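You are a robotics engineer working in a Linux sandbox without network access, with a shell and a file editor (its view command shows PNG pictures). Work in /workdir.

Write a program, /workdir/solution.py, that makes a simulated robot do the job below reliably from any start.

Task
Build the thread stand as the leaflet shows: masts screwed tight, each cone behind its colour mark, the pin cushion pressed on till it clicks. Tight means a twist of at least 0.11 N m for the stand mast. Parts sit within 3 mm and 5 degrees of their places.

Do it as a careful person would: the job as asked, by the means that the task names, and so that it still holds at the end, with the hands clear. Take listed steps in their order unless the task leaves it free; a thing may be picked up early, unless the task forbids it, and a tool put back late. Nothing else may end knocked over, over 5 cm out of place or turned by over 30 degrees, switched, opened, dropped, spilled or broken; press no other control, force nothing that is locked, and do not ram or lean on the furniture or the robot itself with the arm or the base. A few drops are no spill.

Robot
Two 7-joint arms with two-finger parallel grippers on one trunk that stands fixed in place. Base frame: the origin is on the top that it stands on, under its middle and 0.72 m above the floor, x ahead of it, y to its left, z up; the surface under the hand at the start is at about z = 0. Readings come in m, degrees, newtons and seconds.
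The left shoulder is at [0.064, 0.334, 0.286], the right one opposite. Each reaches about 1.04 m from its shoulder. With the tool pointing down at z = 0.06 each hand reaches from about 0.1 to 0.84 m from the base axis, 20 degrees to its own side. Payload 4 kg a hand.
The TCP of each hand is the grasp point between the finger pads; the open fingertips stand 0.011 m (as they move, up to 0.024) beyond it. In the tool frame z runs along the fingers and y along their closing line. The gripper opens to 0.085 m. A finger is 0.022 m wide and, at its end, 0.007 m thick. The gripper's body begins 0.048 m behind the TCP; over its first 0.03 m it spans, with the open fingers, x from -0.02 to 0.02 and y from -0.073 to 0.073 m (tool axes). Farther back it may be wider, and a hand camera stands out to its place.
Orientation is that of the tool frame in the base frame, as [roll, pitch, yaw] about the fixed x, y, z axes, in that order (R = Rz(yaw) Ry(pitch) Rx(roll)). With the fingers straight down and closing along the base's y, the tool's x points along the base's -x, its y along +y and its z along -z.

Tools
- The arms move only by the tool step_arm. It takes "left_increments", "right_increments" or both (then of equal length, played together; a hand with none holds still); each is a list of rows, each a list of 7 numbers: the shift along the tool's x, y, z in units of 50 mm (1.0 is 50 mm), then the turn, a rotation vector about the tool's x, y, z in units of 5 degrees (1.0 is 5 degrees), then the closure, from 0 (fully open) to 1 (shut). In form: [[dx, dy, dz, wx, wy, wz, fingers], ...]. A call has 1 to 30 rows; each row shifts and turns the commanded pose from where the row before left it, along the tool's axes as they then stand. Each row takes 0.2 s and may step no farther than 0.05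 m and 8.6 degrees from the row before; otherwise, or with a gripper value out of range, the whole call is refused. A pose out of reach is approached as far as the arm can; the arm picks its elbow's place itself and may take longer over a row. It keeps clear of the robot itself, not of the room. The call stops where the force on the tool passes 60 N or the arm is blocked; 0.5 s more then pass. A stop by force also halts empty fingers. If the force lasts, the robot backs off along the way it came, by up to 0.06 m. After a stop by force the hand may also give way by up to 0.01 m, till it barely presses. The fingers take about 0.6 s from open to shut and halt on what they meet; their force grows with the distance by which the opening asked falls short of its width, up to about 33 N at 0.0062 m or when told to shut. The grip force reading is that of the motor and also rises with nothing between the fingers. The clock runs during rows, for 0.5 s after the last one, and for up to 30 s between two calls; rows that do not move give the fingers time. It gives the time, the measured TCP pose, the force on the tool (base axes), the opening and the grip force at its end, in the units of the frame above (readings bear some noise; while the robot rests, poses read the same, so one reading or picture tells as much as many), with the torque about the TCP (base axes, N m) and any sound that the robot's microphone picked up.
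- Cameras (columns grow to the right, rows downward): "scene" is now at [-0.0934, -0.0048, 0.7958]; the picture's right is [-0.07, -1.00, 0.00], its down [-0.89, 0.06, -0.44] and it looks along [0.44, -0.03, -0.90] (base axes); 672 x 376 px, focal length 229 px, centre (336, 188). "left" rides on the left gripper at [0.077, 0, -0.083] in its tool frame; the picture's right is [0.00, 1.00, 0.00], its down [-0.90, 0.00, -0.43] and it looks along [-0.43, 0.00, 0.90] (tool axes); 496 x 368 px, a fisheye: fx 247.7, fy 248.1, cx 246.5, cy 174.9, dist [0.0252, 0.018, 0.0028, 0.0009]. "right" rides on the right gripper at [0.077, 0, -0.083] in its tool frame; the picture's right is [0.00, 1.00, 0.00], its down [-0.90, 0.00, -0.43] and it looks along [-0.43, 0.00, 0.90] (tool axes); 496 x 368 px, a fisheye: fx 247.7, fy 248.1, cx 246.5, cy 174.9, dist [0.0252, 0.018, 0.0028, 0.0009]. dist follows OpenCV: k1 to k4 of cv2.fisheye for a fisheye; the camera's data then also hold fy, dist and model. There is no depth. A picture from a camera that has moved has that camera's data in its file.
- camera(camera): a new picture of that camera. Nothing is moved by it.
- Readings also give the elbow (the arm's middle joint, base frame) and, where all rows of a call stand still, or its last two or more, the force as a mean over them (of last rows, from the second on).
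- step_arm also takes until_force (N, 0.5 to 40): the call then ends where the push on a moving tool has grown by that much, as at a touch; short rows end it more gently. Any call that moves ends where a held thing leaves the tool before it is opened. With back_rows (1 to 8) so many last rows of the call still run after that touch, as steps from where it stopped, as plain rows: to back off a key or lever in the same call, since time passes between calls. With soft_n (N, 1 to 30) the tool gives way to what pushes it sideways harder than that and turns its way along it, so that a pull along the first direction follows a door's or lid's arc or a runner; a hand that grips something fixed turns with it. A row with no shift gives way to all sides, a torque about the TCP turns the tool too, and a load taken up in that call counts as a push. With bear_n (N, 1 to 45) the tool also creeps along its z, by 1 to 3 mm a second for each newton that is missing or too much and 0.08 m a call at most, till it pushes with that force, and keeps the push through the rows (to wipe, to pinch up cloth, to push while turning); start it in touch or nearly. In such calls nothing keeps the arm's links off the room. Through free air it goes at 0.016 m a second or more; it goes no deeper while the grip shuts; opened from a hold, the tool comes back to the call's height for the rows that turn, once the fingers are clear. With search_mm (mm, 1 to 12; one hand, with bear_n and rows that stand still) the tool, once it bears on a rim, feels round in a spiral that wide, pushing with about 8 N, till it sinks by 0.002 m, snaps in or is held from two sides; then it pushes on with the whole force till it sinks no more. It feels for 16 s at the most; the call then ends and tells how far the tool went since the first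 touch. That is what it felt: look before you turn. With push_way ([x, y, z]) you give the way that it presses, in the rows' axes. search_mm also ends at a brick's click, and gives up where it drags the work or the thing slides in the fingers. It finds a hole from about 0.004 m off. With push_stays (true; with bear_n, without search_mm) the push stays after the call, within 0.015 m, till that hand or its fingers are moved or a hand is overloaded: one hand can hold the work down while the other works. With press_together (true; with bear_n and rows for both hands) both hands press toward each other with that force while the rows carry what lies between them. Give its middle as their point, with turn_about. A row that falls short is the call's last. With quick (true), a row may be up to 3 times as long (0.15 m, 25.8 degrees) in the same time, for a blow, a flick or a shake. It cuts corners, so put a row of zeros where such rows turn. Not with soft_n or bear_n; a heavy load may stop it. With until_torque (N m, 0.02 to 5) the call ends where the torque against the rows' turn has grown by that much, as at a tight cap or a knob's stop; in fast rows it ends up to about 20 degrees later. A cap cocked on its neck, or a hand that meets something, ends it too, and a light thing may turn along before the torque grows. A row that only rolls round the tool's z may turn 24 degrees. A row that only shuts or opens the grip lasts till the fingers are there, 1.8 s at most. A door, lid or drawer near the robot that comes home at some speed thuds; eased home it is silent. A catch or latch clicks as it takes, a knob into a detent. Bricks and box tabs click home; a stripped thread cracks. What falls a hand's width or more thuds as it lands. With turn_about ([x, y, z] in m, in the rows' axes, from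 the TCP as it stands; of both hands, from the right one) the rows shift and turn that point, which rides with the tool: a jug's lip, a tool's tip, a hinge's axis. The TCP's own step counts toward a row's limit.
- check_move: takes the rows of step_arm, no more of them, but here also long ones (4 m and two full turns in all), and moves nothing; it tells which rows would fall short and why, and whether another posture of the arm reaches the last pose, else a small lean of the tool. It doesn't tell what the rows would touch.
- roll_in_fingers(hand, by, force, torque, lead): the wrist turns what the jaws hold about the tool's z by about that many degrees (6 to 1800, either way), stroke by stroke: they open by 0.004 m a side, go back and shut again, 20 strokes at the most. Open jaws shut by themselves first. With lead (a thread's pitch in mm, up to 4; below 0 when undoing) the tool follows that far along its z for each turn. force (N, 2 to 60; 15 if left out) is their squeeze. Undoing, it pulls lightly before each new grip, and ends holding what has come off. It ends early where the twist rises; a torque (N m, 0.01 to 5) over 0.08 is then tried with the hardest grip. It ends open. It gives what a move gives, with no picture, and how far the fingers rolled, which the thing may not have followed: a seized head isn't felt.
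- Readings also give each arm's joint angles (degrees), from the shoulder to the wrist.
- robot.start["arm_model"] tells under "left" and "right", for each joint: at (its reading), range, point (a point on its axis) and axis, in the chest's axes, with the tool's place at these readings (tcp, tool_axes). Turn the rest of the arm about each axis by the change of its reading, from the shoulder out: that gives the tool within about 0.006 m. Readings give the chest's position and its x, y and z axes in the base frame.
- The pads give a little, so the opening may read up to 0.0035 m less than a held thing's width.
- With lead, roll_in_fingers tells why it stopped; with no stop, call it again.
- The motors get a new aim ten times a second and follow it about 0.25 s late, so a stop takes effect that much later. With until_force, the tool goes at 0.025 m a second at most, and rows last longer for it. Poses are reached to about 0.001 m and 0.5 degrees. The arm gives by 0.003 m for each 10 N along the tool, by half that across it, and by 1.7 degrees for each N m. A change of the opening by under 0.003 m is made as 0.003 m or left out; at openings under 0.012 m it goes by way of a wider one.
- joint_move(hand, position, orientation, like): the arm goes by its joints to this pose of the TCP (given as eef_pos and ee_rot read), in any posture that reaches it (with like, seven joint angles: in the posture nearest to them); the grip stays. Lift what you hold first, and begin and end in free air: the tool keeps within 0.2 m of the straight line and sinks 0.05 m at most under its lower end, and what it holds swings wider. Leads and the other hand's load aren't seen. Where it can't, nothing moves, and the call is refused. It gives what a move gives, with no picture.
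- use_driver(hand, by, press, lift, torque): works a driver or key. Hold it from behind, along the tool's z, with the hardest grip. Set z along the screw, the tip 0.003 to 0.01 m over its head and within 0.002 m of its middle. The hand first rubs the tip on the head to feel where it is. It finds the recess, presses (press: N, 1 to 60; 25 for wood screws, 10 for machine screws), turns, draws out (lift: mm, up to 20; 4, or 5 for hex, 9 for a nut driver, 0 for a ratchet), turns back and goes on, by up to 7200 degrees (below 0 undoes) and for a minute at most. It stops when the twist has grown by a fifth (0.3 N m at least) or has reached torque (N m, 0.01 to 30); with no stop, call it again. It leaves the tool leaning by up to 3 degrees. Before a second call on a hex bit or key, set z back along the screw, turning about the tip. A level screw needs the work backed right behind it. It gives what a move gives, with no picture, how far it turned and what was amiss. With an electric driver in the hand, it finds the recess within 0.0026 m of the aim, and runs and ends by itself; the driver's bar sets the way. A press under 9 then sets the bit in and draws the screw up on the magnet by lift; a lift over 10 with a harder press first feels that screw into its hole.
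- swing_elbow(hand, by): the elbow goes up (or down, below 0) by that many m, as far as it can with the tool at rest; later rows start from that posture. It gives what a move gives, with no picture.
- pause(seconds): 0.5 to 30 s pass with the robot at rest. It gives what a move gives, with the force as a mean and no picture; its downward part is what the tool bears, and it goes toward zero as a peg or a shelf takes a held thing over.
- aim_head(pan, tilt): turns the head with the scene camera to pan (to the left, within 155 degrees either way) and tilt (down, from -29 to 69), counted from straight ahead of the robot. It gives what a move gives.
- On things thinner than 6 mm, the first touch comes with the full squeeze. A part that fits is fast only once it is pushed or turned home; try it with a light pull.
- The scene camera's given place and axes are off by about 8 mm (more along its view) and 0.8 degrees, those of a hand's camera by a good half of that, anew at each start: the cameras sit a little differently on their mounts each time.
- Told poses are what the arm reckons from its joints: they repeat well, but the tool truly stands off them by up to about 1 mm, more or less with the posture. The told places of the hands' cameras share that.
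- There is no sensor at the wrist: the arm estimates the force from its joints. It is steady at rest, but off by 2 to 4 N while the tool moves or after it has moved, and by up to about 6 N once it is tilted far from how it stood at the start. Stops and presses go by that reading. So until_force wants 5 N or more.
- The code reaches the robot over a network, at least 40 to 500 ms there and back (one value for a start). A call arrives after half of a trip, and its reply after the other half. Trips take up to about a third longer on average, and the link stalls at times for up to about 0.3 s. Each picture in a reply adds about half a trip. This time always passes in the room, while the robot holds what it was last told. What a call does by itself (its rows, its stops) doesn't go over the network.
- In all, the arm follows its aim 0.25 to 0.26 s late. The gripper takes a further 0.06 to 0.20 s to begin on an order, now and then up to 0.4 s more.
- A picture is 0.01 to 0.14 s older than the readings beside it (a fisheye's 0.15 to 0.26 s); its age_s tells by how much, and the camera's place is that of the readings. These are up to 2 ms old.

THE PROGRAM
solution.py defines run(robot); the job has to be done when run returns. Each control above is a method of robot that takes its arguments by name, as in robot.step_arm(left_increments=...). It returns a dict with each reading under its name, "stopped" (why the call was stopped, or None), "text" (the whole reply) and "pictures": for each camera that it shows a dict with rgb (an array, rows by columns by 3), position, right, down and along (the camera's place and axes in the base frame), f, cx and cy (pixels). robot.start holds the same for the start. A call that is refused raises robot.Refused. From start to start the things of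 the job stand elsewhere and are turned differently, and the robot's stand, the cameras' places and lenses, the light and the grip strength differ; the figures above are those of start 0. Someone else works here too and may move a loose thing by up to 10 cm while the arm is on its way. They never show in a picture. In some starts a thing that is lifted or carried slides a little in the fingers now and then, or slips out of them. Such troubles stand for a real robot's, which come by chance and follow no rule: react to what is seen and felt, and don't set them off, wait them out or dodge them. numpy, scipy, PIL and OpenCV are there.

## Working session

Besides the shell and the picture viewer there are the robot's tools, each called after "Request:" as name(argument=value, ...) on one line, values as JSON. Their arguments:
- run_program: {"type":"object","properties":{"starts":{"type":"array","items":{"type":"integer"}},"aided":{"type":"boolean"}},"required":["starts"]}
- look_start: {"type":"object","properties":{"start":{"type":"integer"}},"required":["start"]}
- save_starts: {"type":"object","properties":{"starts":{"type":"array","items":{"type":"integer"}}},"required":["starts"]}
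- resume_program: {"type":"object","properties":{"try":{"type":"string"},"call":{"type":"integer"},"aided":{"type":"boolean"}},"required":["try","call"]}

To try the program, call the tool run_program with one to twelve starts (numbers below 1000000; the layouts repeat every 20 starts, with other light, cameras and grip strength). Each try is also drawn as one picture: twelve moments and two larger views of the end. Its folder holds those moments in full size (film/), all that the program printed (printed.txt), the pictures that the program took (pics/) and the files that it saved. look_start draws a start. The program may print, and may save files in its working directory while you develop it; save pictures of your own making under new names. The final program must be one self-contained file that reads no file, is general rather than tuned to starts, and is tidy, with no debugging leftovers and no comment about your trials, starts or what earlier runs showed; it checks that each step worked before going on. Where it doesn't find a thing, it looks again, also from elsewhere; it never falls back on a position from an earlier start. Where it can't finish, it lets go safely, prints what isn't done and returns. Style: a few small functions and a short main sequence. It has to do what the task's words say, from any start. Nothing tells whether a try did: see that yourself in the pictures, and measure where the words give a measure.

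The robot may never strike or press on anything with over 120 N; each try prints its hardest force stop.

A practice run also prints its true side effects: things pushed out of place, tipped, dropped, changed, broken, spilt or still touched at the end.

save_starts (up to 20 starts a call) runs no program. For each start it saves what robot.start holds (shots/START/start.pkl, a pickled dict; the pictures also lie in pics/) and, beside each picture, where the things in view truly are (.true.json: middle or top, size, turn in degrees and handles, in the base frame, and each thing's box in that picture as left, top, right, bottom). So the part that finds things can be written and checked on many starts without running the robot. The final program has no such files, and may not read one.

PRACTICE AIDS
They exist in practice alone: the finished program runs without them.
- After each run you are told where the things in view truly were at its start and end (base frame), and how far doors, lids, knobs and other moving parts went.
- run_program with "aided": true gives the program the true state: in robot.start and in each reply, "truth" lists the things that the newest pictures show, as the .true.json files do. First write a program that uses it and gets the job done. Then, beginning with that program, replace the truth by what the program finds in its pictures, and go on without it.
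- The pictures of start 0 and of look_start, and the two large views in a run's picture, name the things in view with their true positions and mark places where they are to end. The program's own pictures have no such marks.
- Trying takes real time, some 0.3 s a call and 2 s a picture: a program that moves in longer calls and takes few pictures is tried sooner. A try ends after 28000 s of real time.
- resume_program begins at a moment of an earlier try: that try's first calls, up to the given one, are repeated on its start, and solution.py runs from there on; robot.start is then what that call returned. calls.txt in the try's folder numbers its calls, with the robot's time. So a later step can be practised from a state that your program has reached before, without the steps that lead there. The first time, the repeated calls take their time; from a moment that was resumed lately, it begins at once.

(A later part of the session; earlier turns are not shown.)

```bash
cd /workdir; ls; ls src dev; wc -l src/*.py solution.py; cat final.sh build.sh; ls runs | tail -20
```

```text
build.sh
dev
dev.txt
final.sh
pics
runs
shots
solution.py
src
start0
tab.py
dev:
an.py
ba.py
cal11_left_60.npy
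cal11_left_61.npy
cal11_left_90.npy
cal11_left_91.npy
cam.py
col.py
data.py
e1.py
e2.py
e3.py
e4.py
e5.py
hand.py
ins.py
lib0.py
logwrap.py
names.py
nv.py
nv2.py
prof.py
prof2.py
replay.py
rs.py
sheet.py
sub.py
sum.py
survey0_old.py
sv.py
t1.py
t10.py
t11.py
t12.py
t13.py
t14.py
t15.py
t16.py
t17.py
t18.py
t19.py
t2.py
t20.py
t21.py
t22.py
t23.py
t24.py
t25.py
t26.py
t27.py
t28.py
t29.py
t3.py
t4.py
t5.py
t6.py
t7.py
t8.py
t9.py
v.py

src:
a_geometry.py
b_shapes.py
c_vision.py
d_hand.py
e_table.py
f_job.py
   107 src/a_geometry.py
   185 src/b_shapes.py
   321 src/c_vision.py
   208 src/d_hand.py
   424 src/e_table.py
   426 src/f_job.py
  1645 solution.py
  3316 total
#!/bin/bash
# final.sh: the program without the development lines
cd /workdir; cat src/[a-f]_*.py | grep -vE '^\s*(dbg|note)\(' > solution.py; python3 dev/names.py solution.py; awk 'length>120{print FILENAME": "FNR": "length}' solution.py; wc -l solution.py
#!/bin/bash
# build.sh [drop probability] [names]
cd /workdir; cat src/[a-z]_*.py dev/logwrap.py > solution.py; echo "_DROP, _WHICH = ${1:-0}, '${2:-}'.split(',')" >> solution.py; python3 -c "import ast;ast.parse(open('/workdir/solution.py').read())"
019_start12
019_start9
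020_start13
020_start14
021_start15
021_start16
022_start18
022_start19
023_start40
023_start43
023_start44
023_start50
023_start51
023_start53
024_start61
024_start62
024_start65
024_start66
024_start67
024_start68
```

```bash
cd /workdir; cat src/a_*.py src/b_*.py
```

```text
"""Builds the thread stand in the leaflet's order: masts, spindles, holders, thimble, pin cushion, cones, guide bar.

Things are found by fitting their outlines to the pictures of the hands' cameras. Each part is looked at before it is
taken, while it is held over its seat, and once it sits. After any trouble the table is looked over anew.

Lengths are in metres, angles in degrees, and poses are 4 x 4 matrices in the robot's base frame.
"""
import copy
import itertools

import cv2
import numpy as np
from scipy import ndimage
from scipy.spatial.transform import Rotation

MM = 0.001
UP = np.array([0.0, 0.0, 1.0])


class Trouble(Exception):
    """A step did not work out."""


class Gone(Trouble):
    """A part has been moved, or has slipped away."""


class OutOfReach(Trouble):
    """An arm fell short of a pose."""


# ---------------------------------------------------------------- poses

def pose(at=(0, 0, 0), turn=(0, 0, 0)):
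    """The pose at a point, turned by a rotation vector."""
    T = np.eye(4)
    T[:3, :3], T[:3, 3] = Rotation.from_rotvec(turn, degrees=True).as_matrix(), at
    return T


def yawed(angle):
    return pose(turn=angle * UP)


def lifted(T, height):
    return pose(height * UP) @ T


def level(T):
    """The nearest pose that stands flat on the table."""
    return pose((*T[:2, 3], 0), np.degrees(np.arctan2(T[1, 0], T[0, 0])) * UP)


def apply(T, points):
    return np.asarray(points) @ T[:3, :3].T + T[:3, 3]


def inverse(T):
    return np.linalg.inv(T)


def turn_of(T):
    return Rotation.from_matrix(T[:3, :3]).as_rotvec(degrees=True)


def tilt_of(axis):
    """The rotation vector that takes the vertical to this axis."""
    hinge = np.cross(UP, axis) + (1e-9, 0, 0)
    return hinge / norm(hinge) * np.degrees(np.arctan2(norm(hinge), axis[2]))


def lies(T):
    return abs(T[2, 2]) < 0.9


def between(a, b, share):
    """The pose that lies a share of the way from one to another."""
    return pose(a[:3, 3] + share * (b - a)[:3, 3], share * turn_of(b @ inverse(a))) @ pose(-a[:3, 3]) @ a


def line(start, goal, step):
    """Poses on the straight way to a goal, in even steps."""
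    count = int(max(norm((goal - start)[:3, 3]) / step, norm(turn_of(goal @ inverse(start))) / 8)) + 1
    return [between(start, goal, (k + 1) / count) for k in range(count)]


def norm(v):
    return np.sqrt(np.einsum("...i,...i", v, v))


def grid(*ranges):
    return np.stack(np.meshgrid(*ranges, indexing="ij"), -1).reshape(-1, len(ranges))


def box(x, y, z, step=8 * MM):
    """Points that fill a box."""
    return grid(*[np.linspace(a, b, int(np.ceil(abs(b - a) / step)) + 1) for a, b in (x, y, z)])


def circle(radius, z, count):
    a = np.linspace(0, 2 * np.pi, count, endpoint=False)
    return np.c_[radius * np.cos(a), radius * np.sin(a), np.full(count, z)]


def rating(entry):
    """The score or the cost that an entry begins with."""
    return entry[0]


# ---------------------------------------------------------------- shapes of the parts

# Each material's look under even light: mean and spread of log brightness, log red/green, log blue/green.
PAINT = {
    "mat": (0, -0.22, -0.2, 0.5, 0.08, 0.06),
    "wood": (0.4, 0.1, -0.27, 0.25, 0.06, 0.1),
    "plate": (0.25, -0.06, 0, 0.4, 0.05, 0.05),
    "steel": (0.1, 0.02, -0.08, 0.6, 0.07, 0.08),
    "white": (0.58, 0, -0.05, 0.25, 0.04, 0.05),
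    "black": (-0.6, 0.02, -0.12, 0.35, 0.08, 0.08),
    "teak": (0.15, 0.24, -0.26, 0.3, 0.08, 0.13),
    "gold": (-0.15, 0.19, -0.63, 0.35, 0.11, 0.25),
    "orange": (0.02, 0.37, -0.66, 0.36, 0.12, 0.17),
    "walnut": (-0.45, 0.27, -0.42, 0.45, 0.09, 0.15),
    "card": (0.24, 0.04, -0.19, 0.25, 0.06, 0.08),
    "blue": (-0.3, -0.02, 0.2, 0.45, 0.08, 0.14),
    "red": (-0.35, 0.57, -0.15, 0.45, 0.2, 0.09),
    "cream": (0.38, 0.03, -0.17, 0.28, 0.05, 0.07),
    "green": (-0.35, -0.14, -0.34, 0.45, 0.11, 0.08),
}
THREADS = ("blue", "red", "cream", "green")


class Turned:
    """A solid of revolution, from its section: rows of radius and height in mm, and the paint up to the next row.

    `paint` is what it is known by from afar. `tilts` are the ways in which it may rest besides upright; the last lies.
    """

    def __init__(self, section, paint, tilts):
        corners, paints = np.array([row[:2] for row in section]) * MM, [row[2] for row in section]
        self.paint, (self.radius, self.height) = paint, corners.max(0)
        self.pieces = [np.vstack([circle(*a, 24), circle(*b, 24)]) for a, b in zip(corners, corners[1:])]
        self.core = np.vstack([piece for piece, own in zip(self.pieces, paints) if own == paint] or self.pieces)
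        self.solid = cv2.fillPoly(np.zeros((800, 200), np.uint8), [np.int32(corners * 4000 + 0.5)], 1)
        self.solid = cv2.erode(self.solid, np.ones((5, 5)))
        self.lay_skin(corners, paints)
        self.lay_rims(corners)
        self.list_poses(tilts)

    def lay_skin(self, corners, paints):
        """Spreads points over its surface: on the walls that make its outline, and on what is painted."""
        skin = [(*point, *(b - a) / norm(b - a), own) for a, b, own in zip(corners, corners[1:], paints)
                for point in np.linspace(a, b, 2 * int(norm(b - a) / (4 * MM)) + 3)[1::2]]
        self.walls = np.array([row[:4] for row in skin if row[3] > 0.1])
        self.points = np.vstack(self.pieces + [circle(r, z, 12) for r, z, *_ in self.walls])
        painted = [row for row in skin if row[4]][::2]
        self.spots = np.reshape([circle(r, z, 12) for r, z, *_ in painted], (-1, 3))
        self.normals = np.reshape([circle(dz, -dr, 12) for _, _, dr, dz, _ in painted], (-1, 3))
        self.paints = np.repeat([row[4] for row in painted], 12)

    def lay_rims(self, corners):
        """Spreads points round the section's corners, each with the normals of the two faces that meet there."""
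        slopes = np.diff(corners, axis=0)
        slopes = np.vstack([slopes[-1], slopes, slopes[0]])
        slopes = slopes[:, ::-1] * (1, -1) / norm(slopes)[:, None]
        self.rims, *self.flanks = (
            np.vstack([circle(*row, int(6 + 1500 * r)) for row, (r, _) in zip(rows, corners) if r > 0])
            for rows in (corners, slopes, slopes[1:]))

    def list_poses(self, tilts):
        """Lists how it may rest by itself, how it may be put down, and how it may lean on other things."""
        self.rests = [self.resting(tilt) for tilt in (0, *tilts)]
        tipped = self.resting(0.67 * np.degrees(np.arctan2(self.radius, 0.4 * self.height)))
        self.stances = self.rests[0] + [T for ring in (tipped, self.rests[-1])
                                        for T in ring[::len(ring) // 9 + 1] if lies(T)]
        self.attitudes = [T for tilt in range(0, 181, 10) for T in self.resting(tilt)]

    def resting(self, tilt):
        """Its poses all round when it rests on the origin at some tilt."""
        rest, count = pose(turn=(0, tilt, 0)), 1 + int(np.sin(np.radians(tilt)) * (20 + 500 * self.height))
        foot = (apply(rest, self.core)[:, 0].mean(), 0, apply(rest, self.points)[:, 2].min())
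        return [yawed(360 * k / count) @ pose(np.negative(foot)) @ rest for k in range(count)]

    def seen(self, points, eye):
        """Which of its points it does not hide from an eye."""
        way = (eye - points) / norm(eye - points)[:, None]
        rays = points[:, None] + way[:, None] * np.linspace(1.5 * MM, 1.1 * self.height + self.radius, 40)[:, None]
        r, z = np.int32(np.hypot(rays[..., 0], rays[..., 1]) * 4000), np.int32(rays[..., 2] * 4000)
        return ~(self.solid[z.clip(0, 799), r.clip(0, 199)] * (z > 0)).any(1)

    def features(self, eye):
        """What an eye sees of it: edge points with their directions, and surface points with their paints."""
        r, z, dr, dz = self.walls.T
        reach = (r + dr / dz * (eye[2] - z)) / (norm(eye[:2]) + 1e-9)
        r, z, dr, dz, reach = np.tile(np.c_[self.walls, reach][abs(reach) < 0.97], (2, 1)).T
        angle = np.arctan2(eye[1], eye[0]) + np.arccos(reach) * np.repeat([1, -1], len(reach) // 2)
        (below, above), way = self.flanks, eye - self.rims
        rims = self.rims[((below * above).sum(1) < 0.9) | ((below * way).sum(1) * (above * way).sum(1) < 0)]
        edges = np.vstack([rims, np.c_[r * np.cos(angle), r * np.sin(angle), z]])
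        ways = np.vstack([np.cross(UP, rims), np.c_[dr * np.cos(angle), dr * np.sin(angle), dz]])
        keep = self.seen(edges, eye)
        facing = (self.normals * (eye - self.spots)).sum(1) > 0.3 * norm(eye - self.spots)
        facing[facing] = self.seen(self.spots[facing], eye)
        return edges[keep], ways[keep], self.spots[facing], self.paints[facing]


def rectangle(x, y, step):
    """Points round a rectangle of these half sizes, and the directions of its sides there."""
    corners = np.array([(-x, -y, 0), (x, -y, 0), (x, y, 0), (-x, y, 0), (-x, -y, 0)])
    sides = [np.linspace(a, b, int(norm(b - a) / step) + 2)[1:-1] for a, b in zip(corners, corners[1:])]
    return np.vstack(sides), np.repeat(np.diff(corners, axis=0), [len(side) for side in sides], axis=0)


class Slab:
    """A box with its origin under its middle, and with patches on its top: x, y, half sizes or radius, paint."""

    def __init__(self, size, paint, patches=()):
        x, y, self.height = np.array(size) * (MM / 2, MM / 2, MM)
        self.paint, self.radius = paint, np.hypot(x, y)
        self.points = box((-x, x), (-y, y), (0, self.height), 0.03)
        self.pieces, self.core = [self.points], self.points[self.points[:, 2] == self.height]
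        yaws = sorted(np.arange(-90, 90, 2), key=abs)
        self.rests = [[yawed(yaw) for yaw in some] for some in (yaws[:7], yaws[7:])]
        self.stances = [yawed(yaw) for yaw in range(0, 180, 15)]
        self.attitudes = [yawed(yaw) @ pose(turn=(0, tilt, 0))
                          for yaw, tilt in grid(range(0, 180, 3), range(-36, 37, 4))]
        self.rim, self.rim_ways = rectangle(x, y, 8 * MM)
        self.edges, self.ways = self.rim + self.height * UP, self.rim_ways
        self.spots = box((-0.9 * x, 0.9 * x), (-0.7 * y, 0.7 * y), (self.height, self.height), 0.04)
        self.paints = [paint] * len(self.spots)
        for patch in patches:
            self.add_patch(*patch)

    def add_patch(self, x, y, half, paint):
        middle = (x * MM, y * MM, self.height)
        if np.ndim(half):
            edge, ways = rectangle(half[0] * MM, half[1] * MM, 3 * MM)
        else:
            edge = circle(half * MM, 0, 12)
            ways = np.cross(UP, edge)
        self.edges, self.ways = np.vstack([self.edges, middle + edge]), np.vstack([self.ways, ways])
        if paint:
            self.spots = np.vstack([self.spots, middle + 0.7 * edge[::3]])
            self.paints += [paint] * len(edge[::3])

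    def features(self, eye):
        """What an eye sees of it: edge points with their directions, and surface points with their paints."""
        outward = np.cross(self.rim_ways, UP) / norm(self.rim_ways)[:, None]
        keep = (outward * (eye - self.rim)).sum(1) > 0.1 * norm(eye - self.rim)
        return (np.vstack([self.edges, self.rim[keep]]), np.vstack([self.ways, self.rim_ways[keep]]),
                self.spots, np.array(self.paints))


def middle_of(shape, T):
    return apply(T, shape.height / 2 * UP)


def core_of(shape, T):
    """The middle of that part of a shape by which it is known from afar."""
    return apply(T, shape.core.mean(0))


HOLES = (-108, -36, 36, 108)
BASE = Slab((290, 160, 20), "plate", [(x, 0, 4.4, None) for x in HOLES] + [(x, -34, (17, 5), None) for x in HOLES])
BAR = Slab((270, 22, 6), "teak",
           [(x, 0, 5.5, "white") for x in (-90, -30, 30, 90)] + [(x, 0, 3.7, None) for x in (-120, 120)])
RACK = Slab((234, 24, 14), "teak")
BLOCK = Slab((8, 54, 8), "teak")
TRAY = Slab((300, 220, 8), "wood")
PEG = Turned([(0, 0, None), (5, 0, None), (5, 14, None), (0, 14, None)], "steel", ())
MAST = Turned([(0, 0, None), (12.5, 0, None), (12.5, 18, None), (5.6, 23.5, None), (5.6, 100, None),
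               (10.8, 100, "black"), (10.8, 125.5, "black"), (3, 125.5, None), (3, 138, None), (0, 138, None)],
              "black", (91,))
SPINDLE = Turned([(0, 0, None), (3.1, 0, None), (4, 1.5, None), (4, 58.5, None), (3.1, 60, None), (0, 60, None)],
                 "steel", (90,))
SUNK_SPINDLE = Turned([(0, 13.9, None), (4.6, 14, None), (4, 14, None), (4, 58.5, None), (3.1, 60, None),
                       (0, 60, None)], "steel", ())
HOLDER = Turned([(4.4, 0, "white"), (23, 0, "white"), (23, 5.3, "white"), (10.4, 5.3, "white"), (10.4, 30, "white"),
                 (8, 32, "white"), (4.4, 32, None), (4.4, 0, None)], "white", (17, 180, 115))
THIMBLE = Turned([(0, 0, None), (9, 0, "gold"), (8.2, 19.3, None), (7.8, 20.2, None), (6.8, 21.3, "gold"),
                  (5.2, 22.2, None), (2.8, 22.9, None), (0, 23, None)], "gold", (92,))
CUSHION = Turned([(4.3, 0, "walnut"), (16.5, 0, "walnut"), (16.5, 12, "orange"), (19, 16.5, "orange"),
                  (15.5, 24.5, "orange"), (8, 28.5, "orange"), (0, 30, None)], "orange", (17, 180, 160, 81))
CONES = {thread: Turned([(11.2, 0, "card"), (13, 0, None), (22, 4, thread), (17.6, 56.5, thread), (13, 60.4, "card"),
                         (13, 66, "card"), (11.2, 66, None), (11.2, 0, None)], thread, (17, 94))
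         for thread in THREADS}

# What is fixed to the trays, in their own frames: the left one has the spindles' rack and the guide bar's blocks,
# the right one has the dowels that the masts stand on.
FITTINGS = [(RACK, pose((0, 0.085, TRAY.height)))] + [(BLOCK, pose((x, -0.073, TRAY.height))) for x in (-0.07, 0.07)]
SLOTS = [pose((x, 0.085, TRAY.height)) for x in (-0.105, -0.035, 0.035, 0.105)]
DOWELS = [pose((x, 0.075, TRAY.height)) for x in (0.03, 0.11)]
```

```bash
cd /workdir; cat src/c_*.py
```

```text
# ---------------------------------------------------------------- seeing

EDGE = 0.04  # change of brightness per pixel, as a share of it, that counts as half an edge


def sample(image, uv, how=cv2.INTER_LINEAR):
    return cv2.remap(image, np.float32(uv), None, how)


def likeness(colours, paints):
    look = np.float32([PAINT[paint] for paint in paints])
    return np.exp(-0.125 * (((colours - look[:, :3]) / look[:, 3:]) ** 2).sum(-1))


def colours_of(rgb):
    """A picture in the terms of PAINT, with the light's cast taken out by the look of the mat."""
    logs = np.log(rgb)
    red, green, blue = cv2.split(logs)
    colour = np.dstack([logs.mean(2), red - green, blue - green])
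    mat = (green > red + 0.1) & (green > blue + 0.03)
    return colour - np.float32(np.median(colour[mat], 0) - PAINT["mat"][:3] if mat.mean() > 0.02 else (4.8, 0, 0))


def edges_of(rgb):
    """A picture's edges: their direction as a vector at twice its angle, and their strength."""
    light = 32 * cv2.GaussianBlur(rgb.mean(2), (0, 0), 8)[..., None]
    dx, dy = cv2.Scharr(rgb, -1, 1, 0) / light, cv2.Scharr(rgb, -1, 0, 1) / light
    return np.dstack([(dx * dx - dy * dy).sum(2), 2 * (dx * dy).sum(2), (dx * dx + dy * dy).sum(2)])


class View:
    """A picture with its camera; `mount` is that camera's correction: a shift and a turn in its own axes."""

    def __init__(self, picture, mount):
        self.picture, self.mount, self.told = picture, mount, pose(picture["position"])
        axes = np.transpose([picture[key] for key in ("right", "down", "along")])
        self.told[:3, :3] = Rotation.from_matrix(axes).as_matrix()
        rgb = cv2.GaussianBlur(np.float32(picture["rgb"]), (0, 0), 0.7) + 15
        self.colour, self.tensor = colours_of(rgb), edges_of(rgb)
        self.lines = self.tensor[..., :2] / (self.tensor[..., 2:] + np.float32(EDGE ** 2))
        self.odd = 1 - np.maximum(likeness(self.colour, ["mat"]), likeness(self.colour, ["wood"]))
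        self.open = np.pad(np.ones_like(rgb[3:-3, 3:-3, 0]), 3)

    @property
    def pose(self):
        return self.told @ pose(self.mount[:3], self.mount[3:])

    @property
    def eye(self):
        return self.pose[:3, 3]

    def project(self, points):
        """The pixels of points."""
        lens, camera = self.picture, self.pose
        v = (points - camera[:3, 3]) @ camera[:3, :3]
        if "dist" in lens:
            r = norm(v[..., :2]) + 1e-9
            angle = np.arctan2(r, v[..., 2])
            scale = angle * np.polyval([*lens["dist"][::-1], 1], angle ** 2) / r
        else:
            scale = 1 / np.maximum(v[..., 2], 1e-3)
        return v[..., :2] * scale[..., None] * (lens["f"], lens.get("fy", lens["f"])) + (lens["cx"], lens["cy"])

    def shifts(self, points):
        """The pixels of points, and how they shift with each metre along x, y and z."""
        uv = self.project(points)
        return uv, (self.project(points[:, None] + 1e-4 * np.eye(3)) - uv[:, None]) / 1e-4

    def striking(self):
        """How much each pixel stands out from the mat and the trays."""
        return self.odd * (2 * cv2.GaussianBlur(norm(self.lines), (0, 0), 4)).clip(0, 1)

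    def behind(self, pieces):
        """The same view without what these convex clouds of points hide."""
        view, mask = copy.copy(self), np.ones_like(self.open)
        for points in pieces:
            cv2.fillConvexPoly(mask, cv2.convexHull(np.int32(self.project(points))), 0)
        view.open = self.open * cv2.erode(mask, np.ones((7, 7)))
        return view

    def since(self, backdrops):
        """The same view with those edges dimmed that a backdrop, a view from the same place, showed as well."""
        earlier = next((view for view in backdrops if np.allclose(view.told, self.told, atol=0.035)), None)
        if earlier is None:
            return self
        view, ground = copy.copy(self), self.eye * (1, 1, 0) + box((-0.15, 0.15), (-0.15, 0.15), (0.01, 0.01), 0.1)
        warp = cv2.findHomography(earlier.project(ground), self.project(ground))[0]
        old = cv2.warpPerspective(earlier.lines * earlier.open[..., None], warp, self.open.shape[::-1])
        same = np.max([(np.roll(old, shift, (0, 1)) * self.lines).sum(-1) for shift in grid(*[(-1, 0, 1)] * 2)], 0)
        view.lines = self.lines * (1 - same / (norm(self.lines) ** 2 + 1e-9)).clip(0.25, 1)[..., None]
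        return view


def sight(view, shape, T):
    """Edge points of a shape at a pose, with their pixels, shifts and normals, and its painted spots."""
    edges, ways, spots, paints = shape.features(apply(inverse(T), view.eye))
    edges = apply(T, edges)
    uv, shift = view.shifts(edges)
    normal = np.einsum("ni,nij->nj", ways @ T[:3, :3].T, shift)[:, ::-1] * (1, -1)
    return edges, uv, shift, normal / (norm(normal)[:, None] + 1e-9), apply(T, spots), paints


def doubled(normal):
    return np.float32(np.c_[normal[:, 0] ** 2 - normal[:, 1] ** 2, 2 * normal.prod(1)])


def agreement(shape, T, views, moves=np.zeros((1, 3)), by_paint=True):
    """How well the pictures bear out a shape at a pose, from 0 to 1, for each of some small moves of it."""
    sums = np.zeros((4, len(moves)))
    for view in views:
        _, uv, shift, normal, spots, paints = sight(view, shape, T)
        uv = uv + np.tensordot(moves, shift, (1, 1))
        seen = sample(view.open, uv) / len(normal)
        sums[:2] += (seen * (sample(view.lines, uv) * doubled(normal)).sum(-1)).sum(1), seen.sum(1)
        if by_paint and len(spots):
            uv, shift = view.shifts(spots)
            uv = uv + np.tensordot(moves, shift, (1, 1))
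            seen = sample(view.open, uv) / len(spots)
            sums[2:] += (seen * likeness(sample(view.colour, uv), paints)).sum(1), seen.sum(1)
    return sums[0].clip(0) / (sums[1] + 0.08 + 0.07 * len(views)) * (sums[2] + 0.02) / (sums[3] + 0.02)


def outlined(shape, T, views):
    """How well the pictures' edges alone bear out a shape at a pose."""
    return agreement(shape, T, views, by_paint=False)[0]


def edge_offsets(view, uv, normal, reach):
    """How far along each normal the picture's edge lies, in pixels, and how clear it is."""
    steps = np.arange(-2 * reach, 2 * reach + 0.6, 0.5)
    path = uv[:, None] + normal[:, None] * steps[:, None]
    tensor = sample(view.tensor, path, cv2.INTER_CUBIC)
    across = (tensor[..., :2] * doubled(normal)[:, None]).sum(-1)
    slope = np.sqrt((tensor[..., 2] + across).clip(1e-9))
    before, here, after = slope[:, :-2], slope[:, 1:-1], slope[:, 2:]
    clear = (across / (tensor[..., 2].clip(0) + EDGE ** 2)).clip(0) * sample(view.open, path)
    clear = clear[:, 1:-1] * (here > before) * (here >= after)
    offset = steps[1:-1] + 0.25 * (after - before) / np.maximum(2 * here - before - after, 1e-9)
    pick = np.arange(len(uv)), (clear * np.sqrt(here) / (1 + (offset / reach) ** 2)).argmax(1)
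    return offset[pick].clip(-2 * reach, 2 * reach), clear[pick] ** 2


def fit(shape, T, views, slack, frame=np.eye(4), mount_slack=None, reaches=(4, 4, 3, 2, 2, 1.5, 1, 1)):
    """Moves a shape till its edges lie on the pictures' edges; `slack` tells how free its six ways in `frame` are.

    With `mount_slack` the mount of the views' camera is fitted along with it.
    """
    prior = 1 / np.r_[slack, np.zeros(6) if mount_slack is None else mount_slack].clip(1e-9) ** 2
    moved = np.r_[np.zeros(6), np.zeros(6) if mount_slack is None else views[0].mount]
    axes = frame[:3, :3]
    for reach in reaches:
        matrix, vector, middle = np.diag(prior), -prior * moved, middle_of(shape, T)
        for view in views:
            points, uv, shift, normal, _, _ = sight(view, shape, T)
            offset, clear = edge_offsets(view, uv, normal, reach)
            pull, camera = np.einsum("nij,nj->ni", shift, normal), view.pose[:3, :3]
            rows = np.hstack([pull @ axes, np.radians(np.cross(points - middle, pull)) @ axes,
                              -pull @ camera, -np.radians(np.cross(points - view.eye, pull)) @ camera])
            weighed = rows.T * clear / (1 + (1.5 * offset / reach) ** 2) ** 2
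            matrix, vector = matrix + weighed @ rows, vector + weighed @ offset
        step = np.linalg.solve(matrix, vector)
        moved += step
        T = pose(middle + axes @ step[:3], axes @ step[3:6]) @ pose(-middle) @ T
        if mount_slack is not None:
            views[0].mount[:] = moved[6:]
    return T


# ---------------------------------------------------------------- finding things on a map of the table

CELL = 2.5 * MM
CELLS = np.dstack(np.meshgrid(np.arange(-0.05, 0.75, CELL), np.arange(-0.8, 0.8, CELL), 0, indexing="ij"))
FLAT = np.zeros(CELLS.shape[:2], np.float32)
NUDGES = 1.5 * MM * grid((-1, 0, 1), (-1, 0, 1), [0])


def cells_of(points):
    index = np.int32((points[..., :2] - CELLS[0, 0, :2]) / CELL + 0.5).clip(0, np.subtract(FLAT.shape, 1))
    return index[..., 0], index[..., 1]


def distance_from(point):
    """How far each cell is from a point, seen from above."""
    return norm(CELLS[..., :2] - point[:2])


def disc(radius):
    return cv2.getStructuringElement(cv2.MORPH_ELLIPSE, (2 * round(radius / CELL) + 1,) * 2)


def relief(things):
    """The height of some shapes at their poses over each cell."""
    heights, pieces = FLAT.copy(), [apply(T, piece) for shape, T in things for piece in shape.pieces]
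    for piece in sorted(pieces, key=lambda piece: piece[:, 2].max()):
        cv2.fillConvexPoly(heights, cv2.convexHull(np.column_stack(cells_of(piece)[::-1])), piece[:, 2].max())
    return heights


def sunk(points, heights):
    """How deep the deepest of some points lies under a map of heights."""
    return (heights[cells_of(points)] - points[:, 2]).max()


def shown(views, paint, points):
    """How much a map of points looks like a paint in the views that see them."""
    votes, count = 0, 0.5
    for view in views:
        uv = view.project(points)
        seen = sample(view.open, uv)
        weight = 1 if paint in ("mat", "wood", "plate") else sample(view.striking(), uv)
        votes, count = votes + seen * weight * likeness(sample(view.colour, uv), [paint]), count + seen
    return cv2.GaussianBlur(votes / count, (0, 0), 2)


def search(shape, rests, views, floor, zone):
    """The best poses of a shape that rests in one of some ways on the floor map, within a zone; the best first."""
    places = CELLS + floor[..., None] * UP
    votes = shown(views, shape.paint, places + core_of(shape, rests[0]))
    moves, found = CELL * grid(range(-6, 7), range(-6, 7), [0]), []
    for rest in rests:
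        outline = np.int32(np.round(apply(rest, shape.core)[:, 1::-1] / CELL))
        kernel = np.zeros((2 * abs(outline).max() + 1,) * 2, np.float32)
        cv2.fillConvexPoly(kernel, cv2.convexHull(outline + len(kernel) // 2), 1)
        covered = zone * cv2.filter2D(votes, -1, kernel / kernel.sum())
        peaks = (covered == cv2.dilate(covered, np.ones((9, 9)))) & (covered > 0.2 * covered.max() + 0.01)
        for place in places[peaks][np.argsort(-covered[peaks])[:6 + 24 // len(rests)]]:
            scores = agreement(shape, pose(place) @ rest, views, moves) * zone[cells_of(place + moves)]
            found.append((scores.max(), pose(place + moves[scores.argmax()]) @ rest))
    return sorted(found, key=rating, reverse=True)


def refine(shape, T, views):
    """The exact pose of a shape that rests about there."""
    if isinstance(shape, Slab):
        return fit(shape, T, views, (0.005, 0.005, 0.0003, 0, 0, 2))
    free = fit(shape, T, views, (0.005, 0.005, 0.002, 5, 5, 5)) if T[2, 2] < 0.999 else T
    if free[2, 2] > 0.99:
        return fit(shape, pose(free[:3, 3]), views, (0.005, 0.005, 0.0005, 0, 0, 0))
    flat = fit(shape, T, views, (0.005, 0.005, 0.0003, 0, 0, 4))
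    return flat if lies(T) and 1.1 * agreement(shape, flat, views)[0] > agreement(shape, free, views)[0] else free


def find(shape, views, floor, zone, enough=0.4):
    """The score and the pose of a shape in a zone; long lists of ways to rest are tried only if others fit badly."""
    best = 0, None
    for rests in shape.rests:
        if best[0] < enough or len(rests) < 20:
            for _, T in search(shape, rests, views, floor, zone)[:5]:
                T = refine(shape, T, views)
                odds = zone[cells_of(core_of(shape, T))] * (1 if T[2, 2] > 0.999 else 0.93)
                best = max(best, (odds * agreement(shape, T, views)[0], T), key=rating)
    return best


def needed(name, found):
    """The pose of something that has to be found."""
    if found[1] is None:
        raise Trouble(f"the {name} is not found")
    return found[1]


def find_tray(views, side, shape, places):
    """The pose of the tray on one side; which way round it stands is told by the shapes at these places on it."""
    T = level(needed("tray", find(TRAY, views, FLAT, side * CELLS[..., 1] > 0.05, 0.2)))
    straight, turned = (sum(agreement(shape, way @ place, views, NUDGES).max() for place in places)
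                        for way in (T, T @ yawed(180)))
    return T @ yawed(180 * (turned > straight + 0.2))


def find_again(name, slab, T, views):
    """The pose of a slab that stood at this pose, and may have been pushed some way."""
    found = needed(name, find(slab, views, FLAT, distance_from(T[:3, 3]) < 0.15, 1))
    found = found @ yawed(180 * (found[:3, 0] @ T[:3, 0] < 0))
    return level(max((refine(slab, start, views) for start in (T, found)), key=lambda T: agreement(slab, T, views)[0]))


def leanings(shape, middle, views):
    """The likeliest poses of a shape near a point, however it is tilted."""
    moves, tries = 3 * MM * grid(range(-5, 6), range(-5, 6), range(-3, 4)), []
    for T in shape.attitudes:
        T = pose(middle - middle_of(shape, T)) @ T
        scores = agreement(shape, T, views, moves)
        tries.append((scores.max(), pose(moves[scores.argmax()]) @ T))
    return [fit(shape, T, views, (0.005, 0.005, 0.005, 8, 8, 8), reaches=np.geomspace(reach, 1, 10))
            for (_, T), reach in itertools.product(sorted(tries, key=rating)[-10:], (4, 9))]


def calibrate(views, guess):
    """Fits a hand camera's mount together with the base that its views show; gives the base's pose."""
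    tries, mount = [], views[0].mount
    for shift, turn in itertools.product(circle(0.01, 0, 3), (0, 180)):
        mount[:] = 0
        T = fit(BASE, pose(shift) @ guess @ yawed(turn), views, (0.03, 0.03, 0, 0, 0, 3),
                mount_slack=(0.005, 0.005, 0.01, 0.5, 0.5, 0.5), reaches=np.geomspace(16, 1, 25))
        tries.append((agreement(BASE, T, views)[0], T, mount.copy()))
    score, T, mount[:] = max(tries, key=rating)
    dbg('calibrated', 'arm', round(score, 2), mount.round(4), T[:2, 3])
    if score < 0.4:
        raise Trouble("the base is not found")
    return T


def read_marks(views, base):
    """The threads' colours in the order of the marks on the base."""
    hues = []
    for x in HOLES:
        spots = apply(base, box((x - 12, x + 12), (-36, -32), (20, 20), 4) * MM)
        pixels = [(view, view.project(spots)[None]) for view in views]
        colours = np.vstack([sample(view.colour, uv)[sample(view.open, uv) > 0.9] for view, uv in pixels])
        hues.append(np.median(colours, 0)[1:])
    return min(itertools.permutations(THREADS),
               key=lambda order: sum(norm(hue - PAINT[thread][1:3]) ** 2 for hue, thread in zip(hues, order)))


def clutter(views, floor):
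    """Heights to allow for wherever the pictures show neither the bare mat nor what makes up the floor map."""
    bare = (shown(views, "mat", CELLS) > 0.45) | (floor > 0)
    taken = cv2.morphologyEx(np.uint8(~bare), cv2.MORPH_OPEN, disc(0.04))
    return np.float32(taken * (2.3 * CELL * ndimage.distance_transform_edt(taken)).clip(0.11, 0.29))
```

```bash
cd /workdir; cat src/d_*.py
```

```text
# ---------------------------------------------------------------- the arms

STROKE = 0.085
EYE = (0.077, 0, -0.083)
UPPER_ARM, FOREARM, WRIST = 0.4208, 0.3143, 0.3095
DOWN = np.diag([-1.0, 1, -1, 1])
HAND_BODY = np.vstack([box((-0.055, -0.03), (-0.02, 0.02), (-0.125, -0.085)),
                       box((0.03, 0.102), (-0.022, 0.022), (-0.117, -0.072)),
                       box((0.04, 0.085), (-0.045, 0.045), (-0.175, -0.135))]
                      + [circle(0.04 if z > -0.13 else 0.046, z, 32) for z in np.arange(-0.36, -0.09, 0.013)])


def fingertip(opening):
    """How far the fingertips stand beyond the TCP."""
    return np.sqrt(0.0571 ** 2 - (opening / 2 - 0.005) ** 2) - 0.0321


def fingers(opening):
    """The fingers and the palm as convex clouds of points in the tool's frame."""
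    y, z = opening / 2, fingertip(opening)
    pad = np.vstack([box((-0.011, 0.011), (y, y + 0.008), (z - 0.0375, z), 4 * MM),
                     box((-0.011, 0.011), (y + 0.015,) * 2, (z - 0.0375, z - 0.02))])
    knuckle = box((-0.018, 0.018), (y + 0.003, y + 0.032), (z - 0.06, z - 0.041))
    link = box((-0.018, 0.018), (0.012, 0.066 + 0.25 * y), (-0.095, -0.05))
    palm = box((-0.02, 0.03), (-0.03, 0.03), (-0.1, -0.06))
    return [piece * (1, side, 1) for piece in (pad, knuckle, link) for side in (1, -1)] + [palm]


def hand(opening):
    return np.vstack(fingers(opening) + [HAND_BODY])


class Grasp:
    """The tool's pose on a part, the width that it grips and how wide it opens.

    `effort` is what it costs to use it at all, and `seating` what it costs besides to seat the part with it.
    """

    def __init__(self, tool, width, gape, effort=0, seating=np.inf):
        self.tool, self.width, self.gape, self.effort, self.seating = tool, width, gape, effort, seating
        self.cloud, self.tips = hand(gape), np.vstack(fingers(width)[:2])

    def moved(self, tool):
        return Grasp(tool, self.width, self.gape)


def fist(height, lean=0):
    """The shut fingers with their tips at a height."""
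    return Grasp(pose(height * UP, (0, lean, 0)) @ pose(fingertip(0) * UP) @ DOWN, 0, 0, abs(lean) / 10)


class Arm:
    """One arm with its gripper, its camera and its last readings.

    `aim` is the tool's commanded pose, `goal` where it last travelled to, and `shunned` are goals that gave trouble.
    """

    def __init__(self, robot, name):
        self.robot, self.name, self.side = robot, name, 1 if name == "left" else -1
        self.shoulder = np.add(robot.start["chest position"], (0.064, 0.334 * self.side, 0))
        self.mount, self.closure, self.heard = np.zeros(6), 0.0, ""
        self.held, self.grasp, self.parked = None, None, 0
        self.read(robot.start)
        self.aim, self.goal, self.shunned = self.tool, self.tool, []

    def read(self, reply):
        self.reply, self.tool = reply, pose(reply[f"{self.name}_eef_pos"])
        self.tool[:3, :3] = Rotation.from_euler("xyz", reply[f"{self.name}_ee_rot"], degrees=True).as_matrix()
        self.opening, self.twist = reply[f"{self.name}_opening"], reply[f"{self.name}_ft_torque"][2]
        self.force, self.wound = np.array(reply[f"{self.name}_ft_force"]), abs(reply[f"{self.name}_joint angles"][2])
        self.heard += str(reply.get("heard", ""))

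    @property
    def hold(self):
        """The held part's pose in the tool's frame."""
        return inverse(self.grasp.tool)

    def loaded(self):
        """Whether the fingers are still on the part that they took."""
        return self.held is not None and self.opening > self.grasp.width - 5 * MM

    def short_of(self, goal):
        """How far the tool stands above a pose."""
        return (self.tool - goal)[2, 3]

    def view(self):
        picture = self.robot.camera(camera=self.name)["pictures"][self.name]
        return View(picture, self.mount).behind([apply(self.tool, piece) for piece in fingers(self.opening)])

    # -------- reach

    def rest(self, bearing):
        """A pose out of the way, at a bearing outward from the shoulder."""
        outward = self.side * UP
        return pose((*self.shoulder[:2], 0.33), bearing * outward) @ pose((0.39, 0, 0), 110 * outward) @ DOWN

    def split(self, T):
        """A tool pose as the wrist's place from the shoulder, the tool's tilt, and its yaw within the wrist's range."""
        wrist, tilt = T[:3, 3] - WRIST * T[:3, 2] - self.shoulder, tilt_of(-T[:3, 2])
        bearing = np.degrees(np.arctan2(wrist[1], wrist[0]))
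        return np.r_[wrist, tilt, (turn_of(pose(turn=-tilt) @ T @ DOWN)[2] - bearing) % 360 + bearing]

    def join(self, state):
        """The tool pose for a state as `split` gives it."""
        return pose(self.shoulder + state[:3], state[3:6]) @ yawed(state[6]) @ DOWN @ pose(WRIST * UP)

    def posture(self, T):
        """The joint angles for a tool pose with the elbow up, and the span from shoulder to wrist."""
        wrist = T[:3, 3] - WRIST * T[:3, 2] - self.shoulder
        span, bearing = norm(wrist), np.arctan2(wrist[1], wrist[0])
        rise = np.arccos(np.clip((UPPER_ARM ** 2 + span ** 2 - FOREARM ** 2) / (2 * UPPER_ARM * span), -1, 1))
        bend = np.arccos(np.clip((span ** 2 - UPPER_ARM ** 2 - FOREARM ** 2) / (2 * UPPER_ARM * FOREARM), -1, 1))
        dip = np.arccos(wrist[2] / span) - rise
        M = Rotation.from_euler("ZY", (bearing, dip + bend)).as_matrix().T @ T[:3, :3]
        angles = [-self.side * bearing, dip, 0, bend, self.side * np.arctan2(M[1, 2], M[0, 2]),
                  np.arccos(M[2, 2].clip(-1, 1)), self.side * np.arctan2(-M[2, 1], M[2, 0])]
        return np.degrees(angles), span

    def strain(self, T):
        """How near a tool pose takes the arm to its limits: little at ease, infinite beyond them."""
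        angles, span = self.posture(T)
        winding = self.split(T)[6] + self.side * angles[0]
        room = np.array([(span - 0.255) / 0.02, (0.72 - span) / 0.03, (100 - abs(angles[0])) / 15,
                         (90 - abs(angles[4])) / 20, (48 - abs(angles[5] - 64)) / 8,
                         (150 - abs(angles[6])) / 20, (150 - abs(winding - 180)) / 10])
        return 1.5 * np.exp(-room).sum() if room.min() > 0 else np.inf

    # -------- moves

    def follow(self, poses, **limits):
        """Takes the tool through these poses; tells whether it was stopped on the way."""
        steps = [inverse(a) @ b for a, b in zip([self.aim] + poses, poses)]
        rows = [np.r_[step[:3, 3] / 0.05, turn_of(step) / 5, self.closure].tolist() for step in steps]
        for first in range(0, len(rows), 30):
            self.read(self.robot.step_arm(**{f"{self.name}_increments": rows[first:first + 30]}, **limits))
            self.aim = self.tool
            if "out of reach" in self.reply["text"]:
                raise OutOfReach(f"the {self.name} arm cannot reach where it should go")
            if self.held and "left the tool" in self.reply["text"]:
                raise Gone(f"the {self.held.name} has slipped out of the fingers")
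            if self.reply["stopped"]:
                return True
        if norm((self.tool - poses[-1])[:3, 3]) < 3 * MM:
            self.aim = between(poses[-1], self.tool, 0.3)
        return False

    def glide(self, poses):
        """Goes through these poses, where nothing should stop it."""
        if self.follow(poses + poses[-1:] * 2):
            raise Trouble(f"the {self.name} arm was stopped: {self.reply['stopped']}")

    def move(self, goal, step=0.012):
        """A straight move through free air."""
        self.glide(line(self.aim, goal, step))

    def feel(self, goal, step, force):
        """A straight move that ends at a touch; tells whether there was one."""
        return self.follow(line(self.aim, goal, step), until_force=force)

    def grope(self, width):
        """Feels round for a hole under what the hand presses down."""
        self.follow([self.aim] * 2, bear_n=8, search_mm=width / MM, push_way=(-self.aim[2, :3]).tolist())
        self.aim = self.tool

    def grip(self, opening):
        self.closure = float(np.clip(1 - opening / STROKE, 0, 1))
        self.follow([self.aim])

    def jump(self, T):
        """Goes by the joints to a pose in free air, and ends with the elbow up."""
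        angles = Rotation.from_matrix(T[:3, :3]).as_euler("xyz", degrees=True)
        self.read(self.robot.joint_move(hand=self.name, position=T[:3, 3].tolist(), orientation=angles.tolist(),
                                        like=self.posture(T)[0].tolist()))
        self.aim = self.tool

    def route(self, stops):
        """Poses through these states of `split`; the wrist swings round the shoulder where it would cut too near."""
        poses = [self.join(stops[0])]
        for a, b in zip(stops, stops[1:]):
            for state in np.linspace(a, b, int(max(norm((b - a)[:3]) / 0.035, norm((b - a)[3:]) / 7)) + 2)[1:]:
                state[:2] *= max(1, min(norm(a[:2]), norm(b[:2]), 0.3) / norm(state[:2]))
                poses.append(self.join(state))
        return poses

    def arch(self, goal, heights):
        """Poses that lead over a goal, high enough for the hand and what it holds to pass over a map of heights."""
        cloud = np.vstack([hand(self.opening)] + ([apply(self.hold, self.held.shape.points)] if self.held else []))
        start, end = self.split(self.aim), self.split(goal)
        hub = np.r_[0.3, -0.2 * self.side, start[2], 0, 0, 0]
        for stops in ([start, end], [start, np.r_[hub, start[6]], np.r_[hub, end[6]], end]):
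            poses = self.route(stops)
            levels = [T[2, 3] + max(0, sunk(apply(T, cloud), heights) + 0.015) for T in poses]
            if max(levels) < 0.5:
                levels = ndimage.maximum_filter1d(levels, 5)
                levels = np.minimum(np.maximum.accumulate(levels), np.maximum.accumulate(levels[::-1])[::-1])
                return [lifted(T, height - T[2, 3]) for T, height in zip(poses, levels)]
        raise Trouble(f"the {self.name} hand has no free way")

    def travel(self, goal, heights):
        """Goes up, across and down to a goal; more slowly with a load or near the table."""
        self.goal = goal
        corners = self.arch(goal, heights)
        across = [T for a, b in zip([self.aim] + corners, corners)
                  for T in line(a, b, 0.02 if self.held or b[2, 3] < 0.2 else 0.04)]
        self.parked = 0
        self.glide(across + line(corners[-1], goal, 0.012))
```

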